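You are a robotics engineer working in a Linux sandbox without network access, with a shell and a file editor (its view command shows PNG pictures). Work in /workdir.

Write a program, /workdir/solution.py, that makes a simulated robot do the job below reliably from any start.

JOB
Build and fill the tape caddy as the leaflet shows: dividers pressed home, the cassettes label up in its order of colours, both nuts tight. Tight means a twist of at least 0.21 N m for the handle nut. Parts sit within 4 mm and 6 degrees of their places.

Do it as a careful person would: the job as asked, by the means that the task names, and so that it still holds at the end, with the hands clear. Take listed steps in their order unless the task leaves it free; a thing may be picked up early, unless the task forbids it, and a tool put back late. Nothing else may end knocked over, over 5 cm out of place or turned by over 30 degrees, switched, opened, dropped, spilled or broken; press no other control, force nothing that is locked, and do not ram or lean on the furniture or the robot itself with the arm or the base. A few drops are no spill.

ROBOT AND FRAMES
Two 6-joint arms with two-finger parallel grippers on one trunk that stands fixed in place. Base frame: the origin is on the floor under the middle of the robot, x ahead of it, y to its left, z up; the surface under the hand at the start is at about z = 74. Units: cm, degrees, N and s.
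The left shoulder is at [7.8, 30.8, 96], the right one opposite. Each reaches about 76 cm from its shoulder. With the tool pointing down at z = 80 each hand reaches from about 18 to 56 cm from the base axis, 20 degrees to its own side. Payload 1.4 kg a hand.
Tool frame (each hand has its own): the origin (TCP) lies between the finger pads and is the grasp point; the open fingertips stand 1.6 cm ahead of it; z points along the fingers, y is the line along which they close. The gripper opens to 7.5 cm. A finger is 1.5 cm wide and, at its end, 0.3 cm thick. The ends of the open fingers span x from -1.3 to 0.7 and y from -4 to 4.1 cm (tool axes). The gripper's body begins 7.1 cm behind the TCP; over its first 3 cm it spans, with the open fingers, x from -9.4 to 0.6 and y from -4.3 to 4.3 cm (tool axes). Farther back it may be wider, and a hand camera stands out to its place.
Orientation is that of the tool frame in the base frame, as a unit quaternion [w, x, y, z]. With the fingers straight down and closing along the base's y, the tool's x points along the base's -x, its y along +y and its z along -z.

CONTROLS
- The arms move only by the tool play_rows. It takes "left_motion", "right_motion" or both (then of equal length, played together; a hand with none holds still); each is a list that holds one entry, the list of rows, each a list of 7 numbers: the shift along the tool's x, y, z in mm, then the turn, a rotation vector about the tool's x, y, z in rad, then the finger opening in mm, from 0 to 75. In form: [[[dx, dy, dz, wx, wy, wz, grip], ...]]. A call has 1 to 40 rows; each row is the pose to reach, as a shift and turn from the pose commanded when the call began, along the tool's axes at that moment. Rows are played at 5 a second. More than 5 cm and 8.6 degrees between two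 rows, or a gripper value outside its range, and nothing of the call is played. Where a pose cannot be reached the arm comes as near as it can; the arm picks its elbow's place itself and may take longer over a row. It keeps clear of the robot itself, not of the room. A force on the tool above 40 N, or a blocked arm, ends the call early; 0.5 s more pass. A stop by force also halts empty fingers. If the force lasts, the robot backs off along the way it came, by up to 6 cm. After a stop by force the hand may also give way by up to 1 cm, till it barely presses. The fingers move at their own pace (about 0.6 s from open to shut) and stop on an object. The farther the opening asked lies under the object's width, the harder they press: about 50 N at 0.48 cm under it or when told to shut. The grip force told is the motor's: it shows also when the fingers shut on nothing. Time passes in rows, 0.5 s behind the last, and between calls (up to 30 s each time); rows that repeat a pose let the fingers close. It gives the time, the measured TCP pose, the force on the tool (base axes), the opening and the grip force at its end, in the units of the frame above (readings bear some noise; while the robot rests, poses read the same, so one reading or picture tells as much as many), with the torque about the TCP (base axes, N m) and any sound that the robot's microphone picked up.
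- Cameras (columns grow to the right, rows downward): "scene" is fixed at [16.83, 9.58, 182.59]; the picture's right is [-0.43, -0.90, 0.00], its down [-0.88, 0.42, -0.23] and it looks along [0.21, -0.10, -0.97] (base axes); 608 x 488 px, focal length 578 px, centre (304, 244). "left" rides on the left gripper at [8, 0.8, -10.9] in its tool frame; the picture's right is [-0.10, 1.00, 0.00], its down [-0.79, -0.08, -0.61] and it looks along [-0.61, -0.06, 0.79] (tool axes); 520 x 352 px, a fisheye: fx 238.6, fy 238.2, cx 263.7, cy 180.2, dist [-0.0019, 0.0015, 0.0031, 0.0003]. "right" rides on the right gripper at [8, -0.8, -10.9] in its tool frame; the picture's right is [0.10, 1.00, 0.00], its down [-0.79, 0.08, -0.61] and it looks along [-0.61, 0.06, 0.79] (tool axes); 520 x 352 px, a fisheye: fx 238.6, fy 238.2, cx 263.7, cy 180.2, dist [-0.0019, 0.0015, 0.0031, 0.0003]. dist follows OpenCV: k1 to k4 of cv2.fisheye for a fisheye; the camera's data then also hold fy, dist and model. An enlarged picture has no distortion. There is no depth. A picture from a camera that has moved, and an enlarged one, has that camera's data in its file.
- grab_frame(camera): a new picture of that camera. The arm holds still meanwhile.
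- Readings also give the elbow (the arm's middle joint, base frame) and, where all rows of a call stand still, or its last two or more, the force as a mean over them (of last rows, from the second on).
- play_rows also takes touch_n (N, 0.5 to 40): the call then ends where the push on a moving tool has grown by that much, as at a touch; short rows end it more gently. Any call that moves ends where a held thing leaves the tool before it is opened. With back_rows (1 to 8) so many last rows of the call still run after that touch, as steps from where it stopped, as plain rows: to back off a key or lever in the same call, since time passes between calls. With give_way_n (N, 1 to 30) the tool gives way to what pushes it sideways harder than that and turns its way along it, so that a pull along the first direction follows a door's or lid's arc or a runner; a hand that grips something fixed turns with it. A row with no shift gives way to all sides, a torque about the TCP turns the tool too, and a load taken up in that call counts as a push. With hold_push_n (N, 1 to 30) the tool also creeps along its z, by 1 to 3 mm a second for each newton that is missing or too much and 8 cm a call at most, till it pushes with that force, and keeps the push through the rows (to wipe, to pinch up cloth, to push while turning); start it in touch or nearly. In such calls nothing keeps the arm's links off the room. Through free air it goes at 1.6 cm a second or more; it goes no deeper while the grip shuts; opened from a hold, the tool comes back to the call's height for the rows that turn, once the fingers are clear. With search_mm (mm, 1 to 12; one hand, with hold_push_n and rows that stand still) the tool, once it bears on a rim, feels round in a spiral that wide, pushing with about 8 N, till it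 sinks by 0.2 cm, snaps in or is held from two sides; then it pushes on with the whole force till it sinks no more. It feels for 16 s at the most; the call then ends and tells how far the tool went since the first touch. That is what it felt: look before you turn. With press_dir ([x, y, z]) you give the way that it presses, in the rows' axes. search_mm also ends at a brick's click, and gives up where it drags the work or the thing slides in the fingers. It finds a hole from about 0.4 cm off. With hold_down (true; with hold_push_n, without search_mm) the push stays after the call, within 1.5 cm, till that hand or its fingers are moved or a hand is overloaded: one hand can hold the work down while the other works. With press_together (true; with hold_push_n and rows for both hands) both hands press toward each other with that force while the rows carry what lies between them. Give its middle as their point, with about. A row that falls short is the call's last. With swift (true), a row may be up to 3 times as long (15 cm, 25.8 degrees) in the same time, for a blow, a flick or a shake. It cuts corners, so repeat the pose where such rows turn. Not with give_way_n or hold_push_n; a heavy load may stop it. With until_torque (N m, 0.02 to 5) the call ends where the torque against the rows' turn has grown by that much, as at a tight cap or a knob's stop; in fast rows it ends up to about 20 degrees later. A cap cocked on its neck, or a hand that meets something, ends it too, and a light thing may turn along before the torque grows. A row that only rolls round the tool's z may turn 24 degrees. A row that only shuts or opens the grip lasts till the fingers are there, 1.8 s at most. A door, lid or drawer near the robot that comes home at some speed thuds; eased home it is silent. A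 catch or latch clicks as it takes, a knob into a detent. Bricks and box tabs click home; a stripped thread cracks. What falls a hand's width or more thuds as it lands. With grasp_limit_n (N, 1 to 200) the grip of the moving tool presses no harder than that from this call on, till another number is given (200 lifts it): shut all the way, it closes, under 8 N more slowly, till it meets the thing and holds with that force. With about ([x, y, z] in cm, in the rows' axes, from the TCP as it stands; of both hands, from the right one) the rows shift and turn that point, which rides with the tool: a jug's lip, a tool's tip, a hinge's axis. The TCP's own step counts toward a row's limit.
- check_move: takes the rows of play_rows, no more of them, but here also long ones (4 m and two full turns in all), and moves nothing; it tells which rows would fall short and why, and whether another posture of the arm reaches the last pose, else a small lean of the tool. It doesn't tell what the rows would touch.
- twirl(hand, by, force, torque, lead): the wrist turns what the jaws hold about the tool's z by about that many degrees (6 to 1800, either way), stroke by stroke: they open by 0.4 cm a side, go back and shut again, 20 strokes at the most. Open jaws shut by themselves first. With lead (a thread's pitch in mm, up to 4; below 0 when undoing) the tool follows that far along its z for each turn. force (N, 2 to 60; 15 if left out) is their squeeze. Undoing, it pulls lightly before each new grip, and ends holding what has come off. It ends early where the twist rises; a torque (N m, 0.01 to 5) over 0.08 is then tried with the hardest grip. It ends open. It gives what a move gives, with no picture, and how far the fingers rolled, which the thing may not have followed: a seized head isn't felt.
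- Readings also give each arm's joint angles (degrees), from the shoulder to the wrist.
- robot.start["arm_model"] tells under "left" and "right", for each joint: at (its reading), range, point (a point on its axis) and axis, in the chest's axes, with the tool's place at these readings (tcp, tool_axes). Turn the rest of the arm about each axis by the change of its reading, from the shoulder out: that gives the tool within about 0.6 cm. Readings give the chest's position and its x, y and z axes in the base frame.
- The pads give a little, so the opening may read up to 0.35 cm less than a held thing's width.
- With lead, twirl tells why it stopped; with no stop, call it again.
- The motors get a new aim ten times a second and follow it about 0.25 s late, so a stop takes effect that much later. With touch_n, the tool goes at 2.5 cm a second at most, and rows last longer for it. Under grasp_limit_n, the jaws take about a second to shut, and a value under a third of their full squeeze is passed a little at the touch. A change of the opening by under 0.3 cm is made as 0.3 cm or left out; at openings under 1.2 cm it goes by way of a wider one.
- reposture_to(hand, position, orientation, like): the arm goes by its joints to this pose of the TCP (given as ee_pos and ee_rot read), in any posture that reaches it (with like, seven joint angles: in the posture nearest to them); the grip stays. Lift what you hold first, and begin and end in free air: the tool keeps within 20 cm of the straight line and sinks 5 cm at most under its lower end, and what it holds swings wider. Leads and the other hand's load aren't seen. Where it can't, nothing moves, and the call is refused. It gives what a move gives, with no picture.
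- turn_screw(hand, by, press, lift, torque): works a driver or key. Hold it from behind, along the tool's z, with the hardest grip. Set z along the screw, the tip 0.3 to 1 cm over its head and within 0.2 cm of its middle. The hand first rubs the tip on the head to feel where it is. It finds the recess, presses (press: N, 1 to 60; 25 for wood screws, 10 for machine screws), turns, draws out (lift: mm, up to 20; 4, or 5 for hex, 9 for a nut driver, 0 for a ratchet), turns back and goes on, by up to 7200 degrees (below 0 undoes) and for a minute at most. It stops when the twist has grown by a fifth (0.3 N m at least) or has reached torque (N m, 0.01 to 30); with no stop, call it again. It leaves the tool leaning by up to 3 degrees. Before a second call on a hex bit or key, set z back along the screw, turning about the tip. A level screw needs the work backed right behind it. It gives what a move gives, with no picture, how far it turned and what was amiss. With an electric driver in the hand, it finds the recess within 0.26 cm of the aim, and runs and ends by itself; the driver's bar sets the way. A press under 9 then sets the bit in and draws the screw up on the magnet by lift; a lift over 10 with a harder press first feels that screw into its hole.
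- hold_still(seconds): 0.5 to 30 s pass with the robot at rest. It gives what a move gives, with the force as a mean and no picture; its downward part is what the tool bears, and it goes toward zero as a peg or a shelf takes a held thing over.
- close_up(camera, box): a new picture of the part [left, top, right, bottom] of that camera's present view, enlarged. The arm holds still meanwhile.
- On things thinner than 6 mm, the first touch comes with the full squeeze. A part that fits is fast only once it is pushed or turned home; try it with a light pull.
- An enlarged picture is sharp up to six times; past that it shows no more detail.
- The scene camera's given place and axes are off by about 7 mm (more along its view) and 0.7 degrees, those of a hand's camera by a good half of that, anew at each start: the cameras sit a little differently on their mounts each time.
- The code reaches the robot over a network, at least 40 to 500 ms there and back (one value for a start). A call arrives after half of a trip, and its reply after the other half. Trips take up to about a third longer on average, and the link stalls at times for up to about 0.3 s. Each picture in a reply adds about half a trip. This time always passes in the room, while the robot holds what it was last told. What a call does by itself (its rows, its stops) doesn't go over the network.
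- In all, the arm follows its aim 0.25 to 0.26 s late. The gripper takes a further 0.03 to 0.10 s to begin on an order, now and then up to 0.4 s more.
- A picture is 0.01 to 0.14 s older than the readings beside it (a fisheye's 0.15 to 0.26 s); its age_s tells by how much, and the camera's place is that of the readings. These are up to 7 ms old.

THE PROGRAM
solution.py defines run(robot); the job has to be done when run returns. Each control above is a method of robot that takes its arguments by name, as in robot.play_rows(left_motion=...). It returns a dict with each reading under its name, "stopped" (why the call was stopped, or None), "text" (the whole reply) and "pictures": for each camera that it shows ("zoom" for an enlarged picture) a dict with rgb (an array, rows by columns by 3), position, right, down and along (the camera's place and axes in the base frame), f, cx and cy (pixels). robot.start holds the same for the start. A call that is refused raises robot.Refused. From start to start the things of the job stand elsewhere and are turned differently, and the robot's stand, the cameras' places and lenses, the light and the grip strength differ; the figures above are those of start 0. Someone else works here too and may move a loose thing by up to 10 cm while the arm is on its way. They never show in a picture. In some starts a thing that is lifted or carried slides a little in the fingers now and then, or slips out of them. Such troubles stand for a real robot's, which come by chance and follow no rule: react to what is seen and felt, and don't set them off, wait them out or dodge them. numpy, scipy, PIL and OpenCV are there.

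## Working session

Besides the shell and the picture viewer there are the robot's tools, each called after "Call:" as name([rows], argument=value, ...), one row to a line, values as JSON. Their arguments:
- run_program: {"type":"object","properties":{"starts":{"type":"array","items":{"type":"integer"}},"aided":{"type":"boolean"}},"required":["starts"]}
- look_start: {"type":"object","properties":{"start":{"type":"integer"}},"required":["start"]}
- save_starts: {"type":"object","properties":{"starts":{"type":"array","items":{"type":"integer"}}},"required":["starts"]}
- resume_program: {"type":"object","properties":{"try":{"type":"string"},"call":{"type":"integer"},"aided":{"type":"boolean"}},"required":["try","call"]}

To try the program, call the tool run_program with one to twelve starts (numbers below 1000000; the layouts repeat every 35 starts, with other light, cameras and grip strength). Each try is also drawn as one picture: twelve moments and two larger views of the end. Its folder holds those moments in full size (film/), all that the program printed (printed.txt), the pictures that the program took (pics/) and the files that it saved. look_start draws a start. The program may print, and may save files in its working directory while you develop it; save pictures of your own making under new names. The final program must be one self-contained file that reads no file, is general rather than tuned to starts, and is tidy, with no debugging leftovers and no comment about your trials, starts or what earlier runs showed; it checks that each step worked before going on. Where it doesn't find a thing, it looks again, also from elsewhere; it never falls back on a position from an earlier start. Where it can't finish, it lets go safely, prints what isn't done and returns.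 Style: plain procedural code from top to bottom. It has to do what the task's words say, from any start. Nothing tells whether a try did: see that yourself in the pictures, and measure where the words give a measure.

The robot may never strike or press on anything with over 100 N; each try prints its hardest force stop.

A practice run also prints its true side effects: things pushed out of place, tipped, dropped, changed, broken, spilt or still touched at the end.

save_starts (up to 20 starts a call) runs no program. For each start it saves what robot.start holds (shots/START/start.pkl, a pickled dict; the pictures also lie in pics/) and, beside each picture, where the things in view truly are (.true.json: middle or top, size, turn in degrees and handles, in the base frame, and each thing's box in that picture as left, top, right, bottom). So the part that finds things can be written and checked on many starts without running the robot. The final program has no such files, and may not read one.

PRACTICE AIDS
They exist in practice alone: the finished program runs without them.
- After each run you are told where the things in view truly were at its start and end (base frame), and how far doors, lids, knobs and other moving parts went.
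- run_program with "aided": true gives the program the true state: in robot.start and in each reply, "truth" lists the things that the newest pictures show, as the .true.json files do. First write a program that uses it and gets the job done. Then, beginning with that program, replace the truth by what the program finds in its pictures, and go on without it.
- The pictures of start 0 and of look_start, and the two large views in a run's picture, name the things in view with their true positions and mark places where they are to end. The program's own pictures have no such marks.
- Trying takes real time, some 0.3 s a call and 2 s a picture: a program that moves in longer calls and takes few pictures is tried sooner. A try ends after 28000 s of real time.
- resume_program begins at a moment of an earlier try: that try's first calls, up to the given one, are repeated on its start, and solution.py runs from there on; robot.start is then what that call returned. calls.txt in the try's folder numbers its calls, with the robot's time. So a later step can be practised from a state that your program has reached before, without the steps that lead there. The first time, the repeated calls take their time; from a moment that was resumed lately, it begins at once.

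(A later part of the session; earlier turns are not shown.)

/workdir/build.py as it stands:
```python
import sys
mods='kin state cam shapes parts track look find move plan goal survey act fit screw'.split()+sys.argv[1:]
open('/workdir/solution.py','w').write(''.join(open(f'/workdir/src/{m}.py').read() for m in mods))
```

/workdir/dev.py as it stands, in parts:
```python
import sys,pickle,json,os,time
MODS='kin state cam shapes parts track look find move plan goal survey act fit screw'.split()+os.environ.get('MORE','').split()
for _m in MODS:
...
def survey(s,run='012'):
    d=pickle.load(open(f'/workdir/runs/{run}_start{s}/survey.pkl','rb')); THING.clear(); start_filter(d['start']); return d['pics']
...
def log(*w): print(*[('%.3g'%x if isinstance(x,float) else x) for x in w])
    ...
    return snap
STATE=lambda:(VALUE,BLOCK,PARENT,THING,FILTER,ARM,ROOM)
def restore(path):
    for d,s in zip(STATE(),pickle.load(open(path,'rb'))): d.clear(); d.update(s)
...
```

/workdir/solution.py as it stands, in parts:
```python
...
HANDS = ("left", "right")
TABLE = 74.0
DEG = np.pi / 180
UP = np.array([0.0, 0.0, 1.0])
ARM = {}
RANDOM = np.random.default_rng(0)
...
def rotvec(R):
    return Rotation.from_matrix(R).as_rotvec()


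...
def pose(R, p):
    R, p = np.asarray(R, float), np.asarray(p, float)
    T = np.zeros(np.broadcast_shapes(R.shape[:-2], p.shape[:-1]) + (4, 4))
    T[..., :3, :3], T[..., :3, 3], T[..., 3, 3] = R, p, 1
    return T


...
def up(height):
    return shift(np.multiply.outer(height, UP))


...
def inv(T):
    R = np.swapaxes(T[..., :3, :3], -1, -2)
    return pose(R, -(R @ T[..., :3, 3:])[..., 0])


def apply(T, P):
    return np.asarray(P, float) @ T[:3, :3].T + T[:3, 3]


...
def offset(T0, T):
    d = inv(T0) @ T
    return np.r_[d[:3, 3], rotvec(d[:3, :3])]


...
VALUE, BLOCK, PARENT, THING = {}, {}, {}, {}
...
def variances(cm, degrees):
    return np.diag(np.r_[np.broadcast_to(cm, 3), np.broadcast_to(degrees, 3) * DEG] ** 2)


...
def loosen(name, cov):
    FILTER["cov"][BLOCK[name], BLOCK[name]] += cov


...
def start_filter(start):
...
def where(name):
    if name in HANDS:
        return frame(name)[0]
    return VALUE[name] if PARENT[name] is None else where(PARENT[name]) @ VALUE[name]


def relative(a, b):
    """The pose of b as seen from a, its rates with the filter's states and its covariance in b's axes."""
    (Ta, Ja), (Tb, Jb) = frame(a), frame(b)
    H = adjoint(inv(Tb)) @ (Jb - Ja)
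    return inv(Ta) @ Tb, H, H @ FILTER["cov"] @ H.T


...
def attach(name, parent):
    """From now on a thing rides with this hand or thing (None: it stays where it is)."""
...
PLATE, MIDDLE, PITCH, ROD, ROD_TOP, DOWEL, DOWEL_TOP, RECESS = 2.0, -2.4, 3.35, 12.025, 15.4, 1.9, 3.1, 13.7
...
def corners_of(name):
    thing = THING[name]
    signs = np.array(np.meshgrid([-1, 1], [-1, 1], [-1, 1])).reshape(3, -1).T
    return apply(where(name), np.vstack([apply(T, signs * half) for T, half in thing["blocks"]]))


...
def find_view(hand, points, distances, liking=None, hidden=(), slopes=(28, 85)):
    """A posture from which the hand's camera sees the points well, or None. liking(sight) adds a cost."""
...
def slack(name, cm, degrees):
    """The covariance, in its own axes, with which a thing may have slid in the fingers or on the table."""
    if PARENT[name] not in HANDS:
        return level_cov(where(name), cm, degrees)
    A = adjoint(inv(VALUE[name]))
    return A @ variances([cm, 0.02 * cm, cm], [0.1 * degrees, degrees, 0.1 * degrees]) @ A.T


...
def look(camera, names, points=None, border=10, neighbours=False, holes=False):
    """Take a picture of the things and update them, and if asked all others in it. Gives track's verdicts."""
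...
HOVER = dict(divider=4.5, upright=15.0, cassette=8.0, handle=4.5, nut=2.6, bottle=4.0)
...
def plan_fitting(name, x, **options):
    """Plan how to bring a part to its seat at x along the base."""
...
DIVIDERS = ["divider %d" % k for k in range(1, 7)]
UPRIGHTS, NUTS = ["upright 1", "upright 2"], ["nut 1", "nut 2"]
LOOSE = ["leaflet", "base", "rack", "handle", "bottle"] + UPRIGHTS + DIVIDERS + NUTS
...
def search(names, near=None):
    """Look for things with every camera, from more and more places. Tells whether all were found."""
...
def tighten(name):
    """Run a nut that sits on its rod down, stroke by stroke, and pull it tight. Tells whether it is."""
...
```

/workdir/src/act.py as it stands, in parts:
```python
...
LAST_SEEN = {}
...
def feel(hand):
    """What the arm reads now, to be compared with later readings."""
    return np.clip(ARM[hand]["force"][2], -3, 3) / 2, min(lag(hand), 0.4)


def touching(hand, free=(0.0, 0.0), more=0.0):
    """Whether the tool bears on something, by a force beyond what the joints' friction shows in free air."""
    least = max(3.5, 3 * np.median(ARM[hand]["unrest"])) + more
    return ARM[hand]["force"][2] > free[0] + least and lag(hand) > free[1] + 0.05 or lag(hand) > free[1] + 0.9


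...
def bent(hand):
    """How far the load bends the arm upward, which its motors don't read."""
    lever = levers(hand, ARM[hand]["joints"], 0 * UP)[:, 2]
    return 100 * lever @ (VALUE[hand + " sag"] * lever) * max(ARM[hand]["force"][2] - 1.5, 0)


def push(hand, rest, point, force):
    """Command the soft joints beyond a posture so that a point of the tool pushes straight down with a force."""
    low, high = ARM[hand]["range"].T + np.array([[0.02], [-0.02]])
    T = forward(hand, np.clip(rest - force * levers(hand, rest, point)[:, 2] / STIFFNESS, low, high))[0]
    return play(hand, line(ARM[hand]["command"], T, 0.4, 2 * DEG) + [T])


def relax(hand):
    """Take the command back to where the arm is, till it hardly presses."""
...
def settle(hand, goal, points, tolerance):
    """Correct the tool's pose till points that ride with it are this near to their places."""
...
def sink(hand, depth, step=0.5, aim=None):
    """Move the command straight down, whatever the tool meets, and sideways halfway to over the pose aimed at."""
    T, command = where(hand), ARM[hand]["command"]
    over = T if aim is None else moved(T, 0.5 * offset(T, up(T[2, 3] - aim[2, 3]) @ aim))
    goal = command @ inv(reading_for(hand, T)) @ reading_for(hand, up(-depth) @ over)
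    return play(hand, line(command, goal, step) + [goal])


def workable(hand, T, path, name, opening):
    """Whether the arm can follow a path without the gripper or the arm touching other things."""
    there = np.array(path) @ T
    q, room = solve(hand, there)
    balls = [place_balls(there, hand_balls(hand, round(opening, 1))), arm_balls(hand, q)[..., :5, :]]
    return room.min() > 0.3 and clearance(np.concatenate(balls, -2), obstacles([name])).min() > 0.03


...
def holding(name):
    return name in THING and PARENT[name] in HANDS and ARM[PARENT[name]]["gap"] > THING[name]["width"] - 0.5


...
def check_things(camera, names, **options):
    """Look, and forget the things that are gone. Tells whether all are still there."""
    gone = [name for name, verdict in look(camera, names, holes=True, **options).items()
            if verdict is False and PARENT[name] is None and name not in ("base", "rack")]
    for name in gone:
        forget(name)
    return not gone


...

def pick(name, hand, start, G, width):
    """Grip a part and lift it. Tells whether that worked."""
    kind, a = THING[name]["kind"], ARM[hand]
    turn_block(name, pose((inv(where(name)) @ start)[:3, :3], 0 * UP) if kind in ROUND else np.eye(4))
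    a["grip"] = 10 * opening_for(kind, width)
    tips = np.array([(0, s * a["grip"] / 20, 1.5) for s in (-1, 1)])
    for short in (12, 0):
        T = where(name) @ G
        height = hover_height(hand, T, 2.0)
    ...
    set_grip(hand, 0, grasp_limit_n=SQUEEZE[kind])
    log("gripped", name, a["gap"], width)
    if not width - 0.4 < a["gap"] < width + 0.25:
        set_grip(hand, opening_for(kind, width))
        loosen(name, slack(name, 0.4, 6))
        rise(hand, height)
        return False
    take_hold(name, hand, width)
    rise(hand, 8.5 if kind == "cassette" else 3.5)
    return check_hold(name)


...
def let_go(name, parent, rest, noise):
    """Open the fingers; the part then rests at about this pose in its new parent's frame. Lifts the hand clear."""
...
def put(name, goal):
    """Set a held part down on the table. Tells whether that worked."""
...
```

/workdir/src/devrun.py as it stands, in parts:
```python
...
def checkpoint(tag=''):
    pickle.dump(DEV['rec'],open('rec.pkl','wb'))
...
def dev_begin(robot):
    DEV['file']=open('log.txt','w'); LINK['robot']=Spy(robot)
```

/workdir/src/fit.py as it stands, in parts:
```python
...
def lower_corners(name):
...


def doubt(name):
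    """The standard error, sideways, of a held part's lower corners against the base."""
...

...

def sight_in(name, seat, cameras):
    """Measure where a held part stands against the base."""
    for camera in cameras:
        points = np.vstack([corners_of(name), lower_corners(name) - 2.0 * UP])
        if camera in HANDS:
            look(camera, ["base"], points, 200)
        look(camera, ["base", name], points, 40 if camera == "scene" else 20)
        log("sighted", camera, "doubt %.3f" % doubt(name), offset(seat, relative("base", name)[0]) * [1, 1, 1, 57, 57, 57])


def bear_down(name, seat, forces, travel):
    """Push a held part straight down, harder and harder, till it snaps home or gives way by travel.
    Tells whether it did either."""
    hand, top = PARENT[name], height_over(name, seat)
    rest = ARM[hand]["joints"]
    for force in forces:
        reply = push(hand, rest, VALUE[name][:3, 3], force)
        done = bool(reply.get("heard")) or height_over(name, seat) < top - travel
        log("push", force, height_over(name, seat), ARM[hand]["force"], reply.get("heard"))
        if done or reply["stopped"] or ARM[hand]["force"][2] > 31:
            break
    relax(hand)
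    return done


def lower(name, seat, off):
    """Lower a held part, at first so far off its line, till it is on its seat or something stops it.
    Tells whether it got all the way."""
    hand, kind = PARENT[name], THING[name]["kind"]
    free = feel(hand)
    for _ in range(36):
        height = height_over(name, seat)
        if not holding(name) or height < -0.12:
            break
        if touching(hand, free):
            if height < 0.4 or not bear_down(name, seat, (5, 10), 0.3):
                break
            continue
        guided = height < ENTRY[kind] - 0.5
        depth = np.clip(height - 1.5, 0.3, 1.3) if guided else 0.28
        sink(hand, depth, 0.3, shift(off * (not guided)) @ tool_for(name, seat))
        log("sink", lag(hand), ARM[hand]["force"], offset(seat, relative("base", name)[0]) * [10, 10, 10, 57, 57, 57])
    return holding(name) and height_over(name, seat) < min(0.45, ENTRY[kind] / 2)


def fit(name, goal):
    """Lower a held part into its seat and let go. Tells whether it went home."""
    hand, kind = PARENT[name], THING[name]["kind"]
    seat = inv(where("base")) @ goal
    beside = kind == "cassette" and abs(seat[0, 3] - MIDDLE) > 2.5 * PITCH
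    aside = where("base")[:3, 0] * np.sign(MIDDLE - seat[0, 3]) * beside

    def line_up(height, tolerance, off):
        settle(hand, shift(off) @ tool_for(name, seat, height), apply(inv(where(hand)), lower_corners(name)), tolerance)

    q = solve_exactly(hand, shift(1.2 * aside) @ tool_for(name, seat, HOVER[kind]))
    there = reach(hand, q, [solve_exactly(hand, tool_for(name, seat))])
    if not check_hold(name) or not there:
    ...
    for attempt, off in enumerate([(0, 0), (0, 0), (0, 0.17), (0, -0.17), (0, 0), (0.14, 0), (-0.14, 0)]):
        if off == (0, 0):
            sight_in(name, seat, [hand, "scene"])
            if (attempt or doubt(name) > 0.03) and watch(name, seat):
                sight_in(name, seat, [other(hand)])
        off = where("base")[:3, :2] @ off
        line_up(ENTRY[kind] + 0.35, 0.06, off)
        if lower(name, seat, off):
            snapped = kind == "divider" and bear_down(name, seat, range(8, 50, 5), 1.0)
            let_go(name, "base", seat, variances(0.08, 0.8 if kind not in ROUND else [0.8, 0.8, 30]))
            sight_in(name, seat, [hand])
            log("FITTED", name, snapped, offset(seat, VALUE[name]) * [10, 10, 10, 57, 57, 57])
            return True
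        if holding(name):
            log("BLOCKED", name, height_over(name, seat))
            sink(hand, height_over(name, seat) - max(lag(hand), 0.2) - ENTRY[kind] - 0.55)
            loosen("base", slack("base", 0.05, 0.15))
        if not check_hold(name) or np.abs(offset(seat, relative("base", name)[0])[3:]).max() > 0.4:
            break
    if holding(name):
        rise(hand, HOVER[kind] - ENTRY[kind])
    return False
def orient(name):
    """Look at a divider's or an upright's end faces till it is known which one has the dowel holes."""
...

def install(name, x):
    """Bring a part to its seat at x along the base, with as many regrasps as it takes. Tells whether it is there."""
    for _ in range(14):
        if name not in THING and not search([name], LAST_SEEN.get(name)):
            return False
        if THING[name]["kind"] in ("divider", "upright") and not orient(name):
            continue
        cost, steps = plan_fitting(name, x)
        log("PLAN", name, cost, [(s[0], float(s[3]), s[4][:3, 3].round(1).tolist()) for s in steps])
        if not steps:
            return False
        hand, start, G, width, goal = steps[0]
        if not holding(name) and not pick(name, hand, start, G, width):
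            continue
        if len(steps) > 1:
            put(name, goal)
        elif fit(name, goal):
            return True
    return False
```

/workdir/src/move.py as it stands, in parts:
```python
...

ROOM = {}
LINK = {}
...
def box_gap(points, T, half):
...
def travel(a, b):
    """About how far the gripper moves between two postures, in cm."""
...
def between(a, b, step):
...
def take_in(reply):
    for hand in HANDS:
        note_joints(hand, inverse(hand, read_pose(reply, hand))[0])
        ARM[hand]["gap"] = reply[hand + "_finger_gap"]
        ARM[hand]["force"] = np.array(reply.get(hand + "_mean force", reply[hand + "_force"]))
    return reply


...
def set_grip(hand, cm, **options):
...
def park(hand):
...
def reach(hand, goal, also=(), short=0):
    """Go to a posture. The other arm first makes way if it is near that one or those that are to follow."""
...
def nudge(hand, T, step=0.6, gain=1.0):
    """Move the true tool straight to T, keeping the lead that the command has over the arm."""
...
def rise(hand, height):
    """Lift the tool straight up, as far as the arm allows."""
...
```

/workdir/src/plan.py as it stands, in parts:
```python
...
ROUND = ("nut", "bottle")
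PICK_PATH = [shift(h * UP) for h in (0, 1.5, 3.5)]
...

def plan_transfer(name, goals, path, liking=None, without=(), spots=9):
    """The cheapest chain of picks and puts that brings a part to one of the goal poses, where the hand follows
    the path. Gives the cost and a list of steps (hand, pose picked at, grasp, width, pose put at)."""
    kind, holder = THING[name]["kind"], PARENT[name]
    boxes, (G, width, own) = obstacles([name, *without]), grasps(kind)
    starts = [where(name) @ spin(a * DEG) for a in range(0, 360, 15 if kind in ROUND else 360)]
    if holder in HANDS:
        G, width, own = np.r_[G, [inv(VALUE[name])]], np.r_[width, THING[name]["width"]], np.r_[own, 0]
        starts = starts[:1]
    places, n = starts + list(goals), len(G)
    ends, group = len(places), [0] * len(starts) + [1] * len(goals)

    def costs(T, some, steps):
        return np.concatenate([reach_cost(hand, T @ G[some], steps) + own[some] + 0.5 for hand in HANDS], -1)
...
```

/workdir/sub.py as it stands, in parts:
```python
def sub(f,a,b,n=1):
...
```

View /workdir/v/a.png

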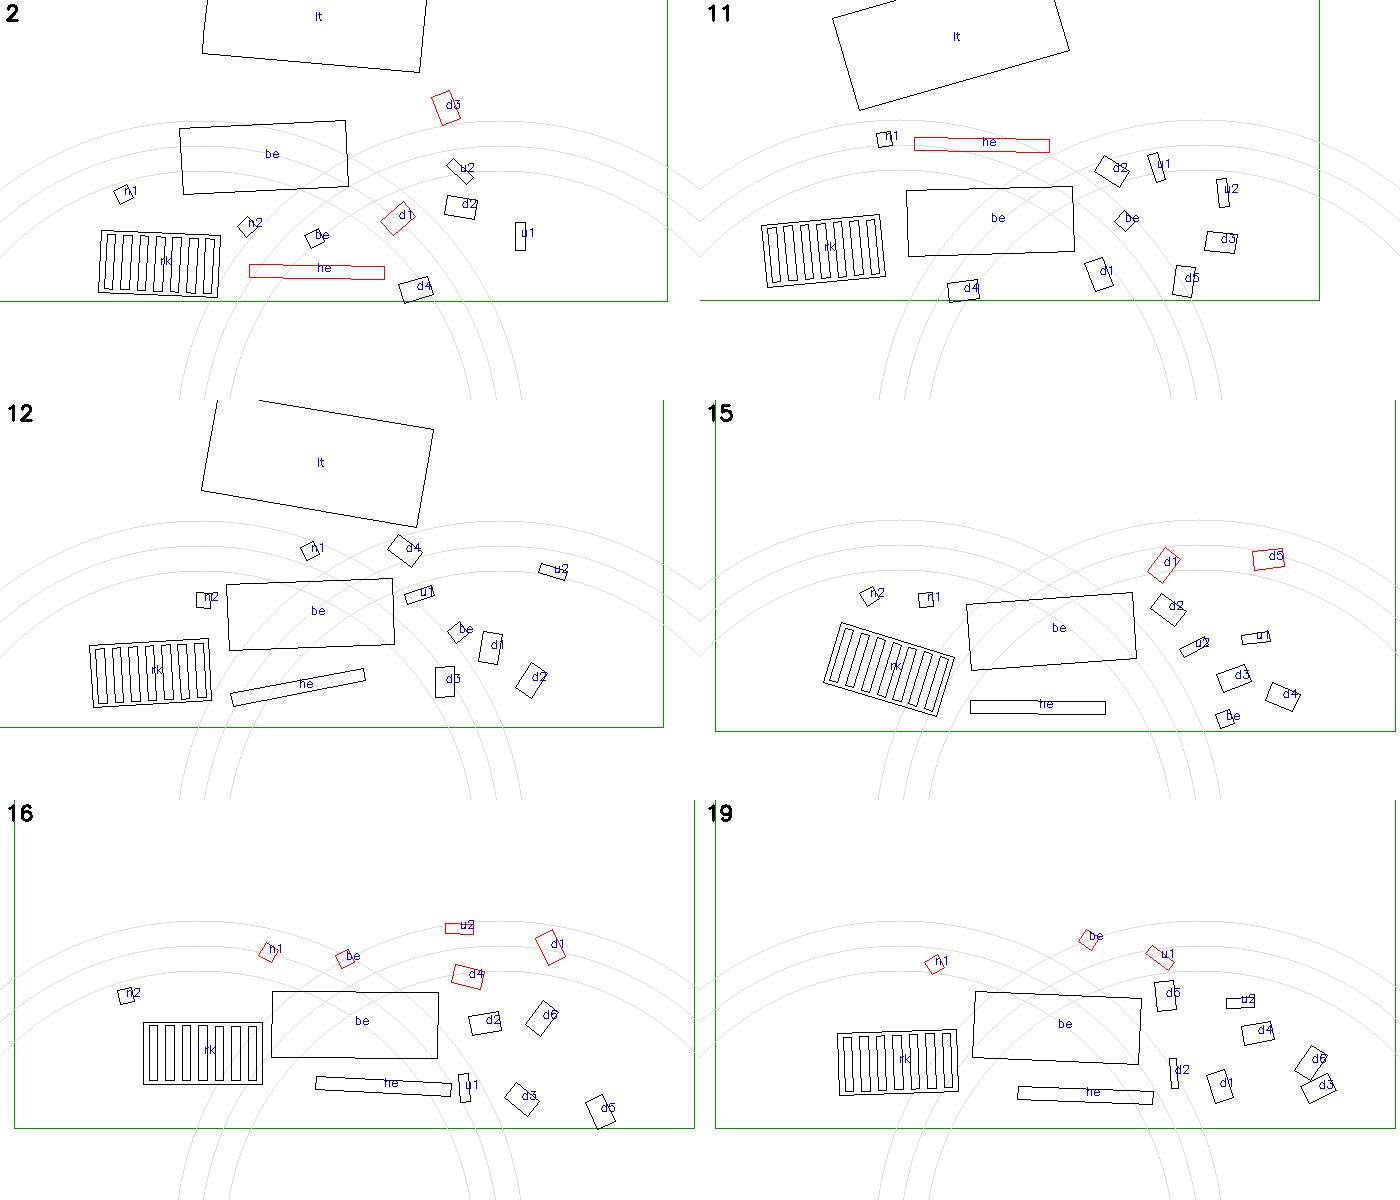

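```bash
cd /workdir && python - <<'E'
from sub import *
sub('move.py','''        ARM[hand]["force"] = np.array(reply.get(hand + "_mean force", reply[hand + "_force"]))
    return reply''','''        ARM[hand]["force"] = np.array(reply.get(hand + "_mean force", reply[hand + "_force"]))
    ROOM["snaps"] += "snap" in str(reply.get("heard"))
    return reply''')
sub('move.py','ROOM = {}','ROOM = {"snaps": 0}')
between('fit.py','def bear_down','def lower(','''def bear_down(hand, point, forces, travel):
    """Push a point of the tool straight down, harder and harder, till something snaps or gives way by travel.
    Tells whether it did either."""
    top, rest, snaps = apply(where(hand), point)[2] + bent(hand), ARM[hand]["joints"], ROOM["snaps"]
    for force in forces:
        reply = push(hand, rest, point, force)
        sunk = top - apply(where(hand), point)[2] - bent(hand)
        done = ROOM["snaps"] > snaps or sunk > travel
        log("push", force, sunk, ARM[hand]["force"], reply.get("heard"))
        if done or reply["stopped"] or ARM[hand]["force"][2] > 31:
            break
    relax(hand)
    return done


def press_top(hand, name, most):
    """Press on the middle of a part's top with the shut fingertips, which hover over it."""
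    set_grip(hand, 0, grasp_limit_n=20)
    R = where(hand)[:3, :3]
    tip = np.array([-np.clip(4 * R[2, 0], -0.55, 0.55), 0, 1.6])
    top = where(name)[:3, 3] * [1, 1, 0] + corners_of(name)[:, 2].max() * UP
    T = pose(R, top - R @ tip)
    if workable(hand, T, PICK_PATH[:1], name, 0.0):
        nudge(hand, up(0.7) @ T)
        settle(hand, up(0.7) @ T, tip[None], 0.1)
        free = feel(hand)
        for _ in range(8):
            sink(hand, 0.25, 0.2, T)
            if touching(hand, free):
                bear_down(hand, tip, range(6, most, 4), 1.2)
                break
        rise(hand, 2.5)
    set_grip(hand, 4)


def astray(name):
    """How far a part that was let go lies from its seat, as a share of what is allowed."""
    T = inv(THING[name]["seat"]) @ relative("base", name)[0]
    turn = np.arccos(min(T[2, 2], 1)) if THING[name]["kind"] in ROUND else np.linalg.norm(rotvec(T[:3, :3]))
    return max(np.linalg.norm(T[:3, 3]) / 0.35, turn / (5 * DEG))


def inspect(name, hand):
    """Look from the side whether a part sits on its seat, without taking that for granted."""
    for distances in ((16, 28), (22, 36)):
        q = find_view(hand, corners_of(name), distances, hidden=[name], slopes=(25, 55))
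        if q is not None and reach(hand, q):
            loosen(name, variances([0.05, 0.05, 0.3], [2, 2, 1]))
            look(hand, ["base"], corners_of(name), 200)
            verdict = look(hand, [name], border=20)[name]
            log("inspected", name, verdict, astray(name))
            if verdict and astray(name) < 1:
                return True
    return False


def finish(name, seat, snaps):
    """Press a divider home, let go of the part and check it. Tells whether it sits as it should."""
    hand, kind = PARENT[name], THING[name]["kind"]
    if kind == "divider" and ROOM["snaps"] == snaps:
        bear_down(hand, VALUE[name][:3, 3], range(8, 32, 4), 0.7)
    THING[name]["seat"] = seat
    let_go(name, "base", seat, variances([0.08, 0.08, 0.2], [1, 1, 30 if kind in ROUND else 0.8]))
    seen = sight_in(name, seat, [hand])
    for _ in range(2):
        if kind == "divider" and ROOM["snaps"] == snaps:
            press_top(hand, name, 48)
    log("FITTED", name, seen, ROOM["snaps"] - snaps, offset(seat, VALUE[name]) * [10, 10, 10, 57, 57, 57])
    if ROOM["snaps"] > snaps or seen and astray(name) < 0.7 and kind != "divider" or inspect(name, hand):
        return True
    attach(name, None)
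    loosen(name, variances(0.2, 3))
    return False


''')
sub('fit.py','''            if height < 0.4 or not bear_down(name, seat, (5, 10), 0.3):''','''            if height < 0.4 or not bear_down(hand, VALUE[name][:3, 3], (5, 10), 0.3):''')
sub('fit.py','''            snapped = kind == "divider" and bear_down(name, seat, range(8, 50, 5), 1.0)
            let_go(name, "base", seat, variances(0.08, 0.8 if kind not in ROUND else [0.8, 0.8, 30]))
            sight_in(name, seat, [hand])
            log("FITTED", name, snapped, offset(seat, VALUE[name]) * [10, 10, 10, 57, 57, 57])
            return True
''','''            return finish(name, seat, snaps)
''')
sub('fit.py','''    seat = inv(where("base")) @ goal
''','''    seat, snaps = inv(where("base")) @ goal, ROOM["snaps"]
''')
between('fit.py','def sight_in','def bear_down','''def sight_in(name, seat, cameras):
    """Measure where a part stands against the base. Tells whether the last camera found it."""
    for camera in cameras:
        points = np.vstack([corners_of(name), lower_corners(name) - 2.0 * UP])
        if camera in HANDS:
            look(camera, ["base"], points, 200)
        verdicts = look(camera, ["base", name], points, 40 if camera == "scene" else 20)
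        log("sighted", camera, "doubt %.3f" % doubt(name), offset(seat, relative("base", name)[0]) * [1, 1, 1, 57, 57, 57])
    return verdicts[name]


''')
between('fit.py','def install',None,'')
sub('act.py','''    rise(hand, 8.5 if kind == "cassette" else 3.5)''','''    rise(hand, HOVER[kind] + 0.5 if kind == "cassette" or T[2, 3] > TABLE + 1 and over_base(name) else 3.5)''')
sub('act.py','''def pick(name''','''def over_base(name):
    return box_gap(where(name)[:3, 3] * [1, 1, 0] + (TABLE + 1) * UP, where("base"), np.array([16.6, 6.6, 2])) < 0


def pick(name''')
sub('act.py','''            if verdict is False and PARENT[name] is None and name not in ("base", "rack")]''','''            if verdict is False and PARENT[name] in (None, "rack") and name not in ("base", "rack", "leaflet")]''')
sub('plan.py','without=(), spots=9):','without=(), spots=9, whim=0.0):')
sub('plan.py','''    starts = [where(name) @ spin''','''    own = own + whim * RANDOM.random(len(own))
    starts = [where(name) @ spin''')
E
python - <<'E'
s=open('/workdir/src/fit.py').read().rstrip('\n')+'\n'; open('/workdir/src/fit.py','w').write(s)
E
cat > src/job.py <<'E'


# ---------------------------------------------------------------- the job

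def refresh():
    """See whether the loose things still are where they were, and search for those that aren't."""
    loose = [name for name in THING if PARENT[name] is None and name != "leaflet"]
    for name in loose:
        loosen(name, slack(name, 0.02, 0.1))
    check_things("scene", loose)
    for name in [name for name in LAST_SEEN if name not in THING]:
        search([name], LAST_SEEN[name])


def install(name, x):
    """Bring a part to its seat at x along the base, with as many regrasps as it takes. Tells whether it is there."""
    setbacks = 0
    while setbacks < 9:
        if not holding(name):
            refresh()
        if name not in THING and not search([name], LAST_SEEN.get(name)):
            return False
        if THING[name]["kind"] in ("divider", "upright") and not orient(name):
            setbacks += 3
            continue
        cost, steps = plan_fitting(name, x, whim=0.25 * setbacks)
        log("PLAN", name, cost, [(s[0], float(s[3]), s[4][:3, 3].round(1).tolist()) for s in steps])
        if not steps:
            return False
        hand, start, G, width, goal = steps[0]
        if not holding(name) and not pick(name, hand, start, G, width):
            log("SETBACK pick")
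            setbacks += 1
        elif len(steps) > 1:
            setbacks += 0.3 if put(name, goal) else 1
        elif fit(name, goal):
            return True
        else:
            log("SETBACK fit")
            setbacks += 1
    return False


def do_step(names, seats):
    """Fit like parts to their seats, each to one that is near it. Gives the names of those left over."""
    names, seats, failed = list(names), list(seats), []
    while names and len(failed) < 2 * len(names) + 1:
        places = apply(where("base"), [(x, 0, 0) for x in seats])
        cost = np.array([[(np.sum((where(name)[:2, 3] - place[:2]) ** 2) if name in THING else 1e4)
                          + 1e4 * failed.count((name, x)) for place, x in zip(places, seats)] for name in names])
        name, x = min(((cost[i, k], names[i], seats[k]) for i, k in zip(*linear_sum_assignment(cost))))[1:]
        if install(name, x) and (name not in NUTS or any(tighten(name) for _ in range(3))):
            names.remove(name)
            seats.remove(x)
            log("DONE", name)
        else:
            log("FAILED", name)
            failed.append((name, x))
            if holding(name):
                return names
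        checkpoint()
    return names


def steps_for(order):
    rods = [MIDDLE - ROD, MIDDLE + ROD]
    return [(DIVIDERS, [MIDDLE + PITCH * (k - 2.5) for k in range(6)]), (UPRIGHTS, rods),
            *[([colour], [MIDDLE + PITCH * (k - 3)]) for k, colour in enumerate(order)],
            (["handle"], [MIDDLE]), (NUTS, rods), (["bottle"], [RECESS])]
E
cat > src/devjob.py <<'E'
def rest_of_job():
    for names,seats in steps_for(ROOM['order']):
        done=[n for n in names if PARENT.get(n)=='base' and n in THING]
        for n in done:
            if n in NUTS and VALUE[n][2,3]>15.2: log('TIGHT',tighten(n))
        seats=[x for x in seats if not any(abs(VALUE[n][0,3]-x)<1 for n in done)]
        left=do_step([n for n in names if n not in done],seats)
        if left: log('LEFT',left); print('LEFT',left)
        if any(ARM[h]['held'] for h in HANDS): break
    for h in HANDS: park(h)
    checkpoint('end')
def run(robot):
    dev_begin(robot)
    try:
        if RESUME: restore(RESUME); take_in(robot.start) if 'left_ee_pos' in robot.start else 0
        else:
            start_filter(robot.start); ROOM['order']=survey()
            log('ORDER',ROOM['order'],'missing',[n for n in LOOSE if n not in THING]); checkpoint()
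        if ROOM['order']: rest_of_job()
    except Exception: log('CRASH',traceback.format_exc()); print('CRASH'); checkpoint('crash')
RESUME=None
E
sed -i 's/act fit screw/act fit screw job/' build.py dev.py
sed -i 's/^STATE=lambda:(VALUE,BLOCK,PARENT,THING,FILTER,ARM,ROOM)/STATE=lambda:(VALUE,BLOCK,PARENT,THING,FILTER,ARM,ROOM,LAST_SEEN)/' src/devrun.py dev.py
python build.py devrun devjob; python -m pyflakes solution.py 2>&1 | head; python -c "import solution"; df -h /workdir | tail -1; du -sh runs/019_start0 runs/017_start0/pics; ls -la runs/023_start0/*.pkl | head -3
```

```text
python3.13: No module named pyflakes
/dev/vda        252G  2.4G   79G   3% /
174M	runs/019_start0
56M	runs/017_start0/pics
-rw-r--r-- 1 agent agent 3209195 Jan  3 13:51 runs/023_start0/look1289.pkl
-rw-r--r-- 1 agent agent 3209195 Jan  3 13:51 runs/023_start0/look1293.pkl
-rw-r--r-- 1 agent agent 3288110 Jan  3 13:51 runs/023_start0/look1294.pkl
```

```bash
cd /workdir && ls && wc -l src/*.py && cat build.py && cat lg.sh
```

```text
build.py
dev.py
gridov.py
lg.sh
mont.py
old
pics
plot.py
runs
shots
show_truth.py
solution.py
src
start0
sub.py
t1.py
t10.py
t11.py
t12.py
t13.py
t14.py
t15.py
t16.py
t17.py
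t18.py
t19.py
t2.py
t20.py
t21.py
t22.py
t23.py
t24.py
t3.py
t30.py
t31.py
t32.py
t4.py
t40.py
t41.py
t42.py
t43.py
t5.py
t6.py
t7.py
t8.py
t9.py
topview.py
v
   208 src/act.py
    54 src/cam.py
    58 src/coll.py
    40 src/devcal.py
    12 src/devcal_fn.py
    21 src/devjob.py
    39 src/devmove.py
    46 src/devrun.py
    17 src/devtruth.py
    67 src/exp0.py
    41 src/exp1.py
    32 src/exp10.py
    18 src/exp11.py
     9 src/exp12.py
    31 src/exp2.py
    25 src/exp3.py
    18 src/exp4.py
     5 src/exp5.py
     8 src/exp6.py
    15 src/exp7.py
    17 src/exp8.py
    35 src/exp9.py
   206 src/find.py
   199 src/fit.py
    34 src/goal.py
    69 src/job.py
   156 src/kin.py
   249 src/look.py
   254 src/move.py
   142 src/parts.py
   193 src/plan.py
    91 src/screw.py
   109 src/shapes.py
   154 src/state.py
   146 src/survey.py
   126 src/track.py
  2944 total
import sys
mods='kin state cam shapes parts track look find move plan goal survey act fit screw job'.split()+sys.argv[1:]
open('/workdir/solution.py','w').write(''.join(open(f'/workdir/src/{m}.py').read() for m in mods))
#!/bin/bash
# lg.sh run [pattern-to-drop]
grep -Ev "${2:-track|settled|sighted|checkpoint|put |sink|holes|gripped}" /workdir/runs/$1/log.txt | cut -c1-${3:-200}
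```

```bash
cd /workdir && cat src/job.py src/devjob.py src/devrun.py
```

```text
# ---------------------------------------------------------------- the job

def refresh():
    """See whether the loose things still are where they were, and search for those that aren't."""
    loose = [name for name in THING if PARENT[name] is None and name != "leaflet"]
    for name in loose:
        loosen(name, slack(name, 0.02, 0.1))
    check_things("scene", loose)
    for name in [name for name in LAST_SEEN if name not in THING]:
        search([name], LAST_SEEN[name])


def install(name, x):
    """Bring a part to its seat at x along the base, with as many regrasps as it takes. Tells whether it is there."""
    setbacks = 0
    while setbacks < 9:
        if not holding(name):
            refresh()
        if name not in THING and not search([name], LAST_SEEN.get(name)):
            return False
        if THING[name]["kind"] in ("divider", "upright") and not orient(name):
            setbacks += 3
            continue
        cost, steps = plan_fitting(name, x, whim=0.25 * setbacks)
        log("PLAN", name, cost, [(s[0], float(s[3]), s[4][:3, 3].round(1).tolist()) for s in steps])
        if not steps:
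            return False
        hand, start, G, width, goal = steps[0]
        if not holding(name) and not pick(name, hand, start, G, width):
            log("SETBACK pick")
            setbacks += 1
        elif len(steps) > 1:
            setbacks += 0.3 if put(name, goal) else 1
        elif fit(name, goal):
            return True
        else:
            log("SETBACK fit")
            setbacks += 1
    return False


def do_step(names, seats):
    """Fit like parts to their seats, each to one that is near it. Gives the names of those left over."""
    names, seats, failed = list(names), list(seats), []
    while names and len(failed) < 2 * len(names) + 1:
        places = apply(where("base"), [(x, 0, 0) for x in seats])
        cost = np.array([[(np.sum((where(name)[:2, 3] - place[:2]) ** 2) if name in THING else 1e4)
                          + 1e4 * failed.count((name, x)) for place, x in zip(places, seats)] for name in names])
        name, x = min(((cost[i, k], names[i], seats[k]) for i, k in zip(*linear_sum_assignment(cost))))[1:]
        if install(name, x) and (name not in NUTS or any(tighten(name) for _ in range(3))):
            names.remove(name)
            seats.remove(x)
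            log("DONE", name)
        else:
            log("FAILED", name)
            failed.append((name, x))
            if holding(name):
                return names
        checkpoint()
    return names


def steps_for(order):
    rods = [MIDDLE - ROD, MIDDLE + ROD]
    return [(DIVIDERS, [MIDDLE + PITCH * (k - 2.5) for k in range(6)]), (UPRIGHTS, rods),
            *[([colour], [MIDDLE + PITCH * (k - 3)]) for k, colour in enumerate(order)],
            (["handle"], [MIDDLE]), (NUTS, rods), (["bottle"], [RECESS])]
def rest_of_job():
    for names,seats in steps_for(ROOM['order']):
        done=[n for n in names if PARENT.get(n)=='base' and n in THING]
        for n in done:
            if n in NUTS and VALUE[n][2,3]>15.2: log('TIGHT',tighten(n))
        seats=[x for x in seats if not any(abs(VALUE[n][0,3]-x)<1 for n in done)]
        left=do_step([n for n in names if n not in done],seats)
        if left: log('LEFT',left); print('LEFT',left)
        if any(ARM[h]['held'] for h in HANDS): break
    for h in HANDS: park(h)
    checkpoint('end')
def run(robot):
    dev_begin(robot)
    try:
        if RESUME: restore(RESUME); take_in(robot.start) if 'left_ee_pos' in robot.start else 0
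        else:
            start_filter(robot.start); ROOM['order']=survey()
            log('ORDER',ROOM['order'],'missing',[n for n in LOOSE if n not in THING]); checkpoint()
        if ROOM['order']: rest_of_job()
    except Exception: log('CRASH',traceback.format_exc()); print('CRASH'); checkpoint('crash')
RESUME=None


import sys,pickle,time,os,traceback
np.set_printoptions(precision=2,suppress=True,linewidth=200)
DEV=dict(n=0,calls=0,t0=time.time(),clock=0,file=None,rec=[])
def log(*w):
    print('[%d %.0fs %.0f]'%(DEV['calls'],DEV['clock'],time.process_time()),*[('%.3g'%x if isinstance(x,float) else x) for x in w],file=DEV['file'],flush=True)
def bgr(pic,scale=1): return cv2.resize(np.ascontiguousarray(pic['rgb'][...,::-1]),None,fx=scale,fy=scale,interpolation=cv2.INTER_CUBIC if scale>=1 else cv2.INTER_AREA)
def dots(im,uv,scale=1,col=(0,0,255),r=14):
    for u in uv: cv2.circle(im,(int(((u[0]+.5)*scale-.5)*16),int(((u[1]+.5)*scale-.5)*16)),r,col,-1,cv2.LINE_AA,4)
    return im
def draw(pic,names=None,scale=1,im=None,col=(0,0,255),step=9.0):
    if im is None: im=bgr(pic,scale)
    for n in names or THING:
        T=relative(pic['camera']+' camera',n)[0]
        m=edge_samples(pic,T,THING[n]['shape'],surroundings(pic,[n]),step)
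        dots(im,project(pic,apply(T,m['X'])),scale,col)
    return im
def keep(pic,names,tag=''):
    im=draw(pic,names) if names else bgr(pic); cv2.putText(im,'%d %s %s'%(DEV['calls'],pic['camera'],tag),(4,16),0,0.55,(255,0,255),2)
    cv2.imwrite('o%04d.jpg'%DEV['calls'],im,[1,80])
STATE=lambda:(VALUE,BLOCK,PARENT,THING,FILTER,ARM,ROOM,LAST_SEEN)
def dump(pic,names):
    if DEV.get('dump') and len(names)>1: pickle.dump((STATE(),pic,names),open('look%04d.pkl'%DEV['calls'],'wb'))
def checkpoint(tag=''):
    pickle.dump(DEV['rec'],open('rec.pkl','wb'))
    pickle.dump(STATE(),open('state%04d.pkl'%DEV['calls'],'wb')); log('checkpoint',tag)
def restore(path):
    for d,s in zip(STATE(),pickle.load(open(path,'rb'))): d.clear(); d.update(s)
    DEV['calls']=int(path[-8:-4])
class Spy:
    def __init__(s,robot): s.r=robot; s.start=robot.start; s.Refused=robot.Refused
    def __getattr__(s,name):
        f=getattr(s.r,name)
        def call(**kw):
            r=f(**kw); DEV['calls']+=1; DEV['clock']=r.get('clock',DEV['clock'])
            if 'truth' in r: DEV['truth']=r['truth']
            odd={k:v for k,v in r.items() if not k.startswith(('left_','right_','chest')) and 'joints allow' not in k and 'cx and cy' not in k and not k.startswith('stopped in') and k not in('clock','pictures','text','truth','taken','stops so far') and v is not None}
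            if name=='play_rows':
                h='left' if 'left_motion' in kw else 'right'; row=np.array(kw[h+'_motion'][0][-1]); C=moved(ARM[h]['command'],np.r_[row[:3]/10,row[3:6]])
                DEV['rec'].append((DEV['calls'],h,sys._getframe(2).f_code.co_name,sys._getframe(3).f_code.co_name,C,read_pose(r,h),r.get(h+'_mean force',r[h+'_force']),r[h+'_wrist_torque'],r[h+'_finger_gap']))
            if odd: log(name,'ODD',odd)
            return r
        return call
def dev_begin(robot):
    DEV['file']=open('log.txt','w'); LINK['robot']=Spy(robot)
```

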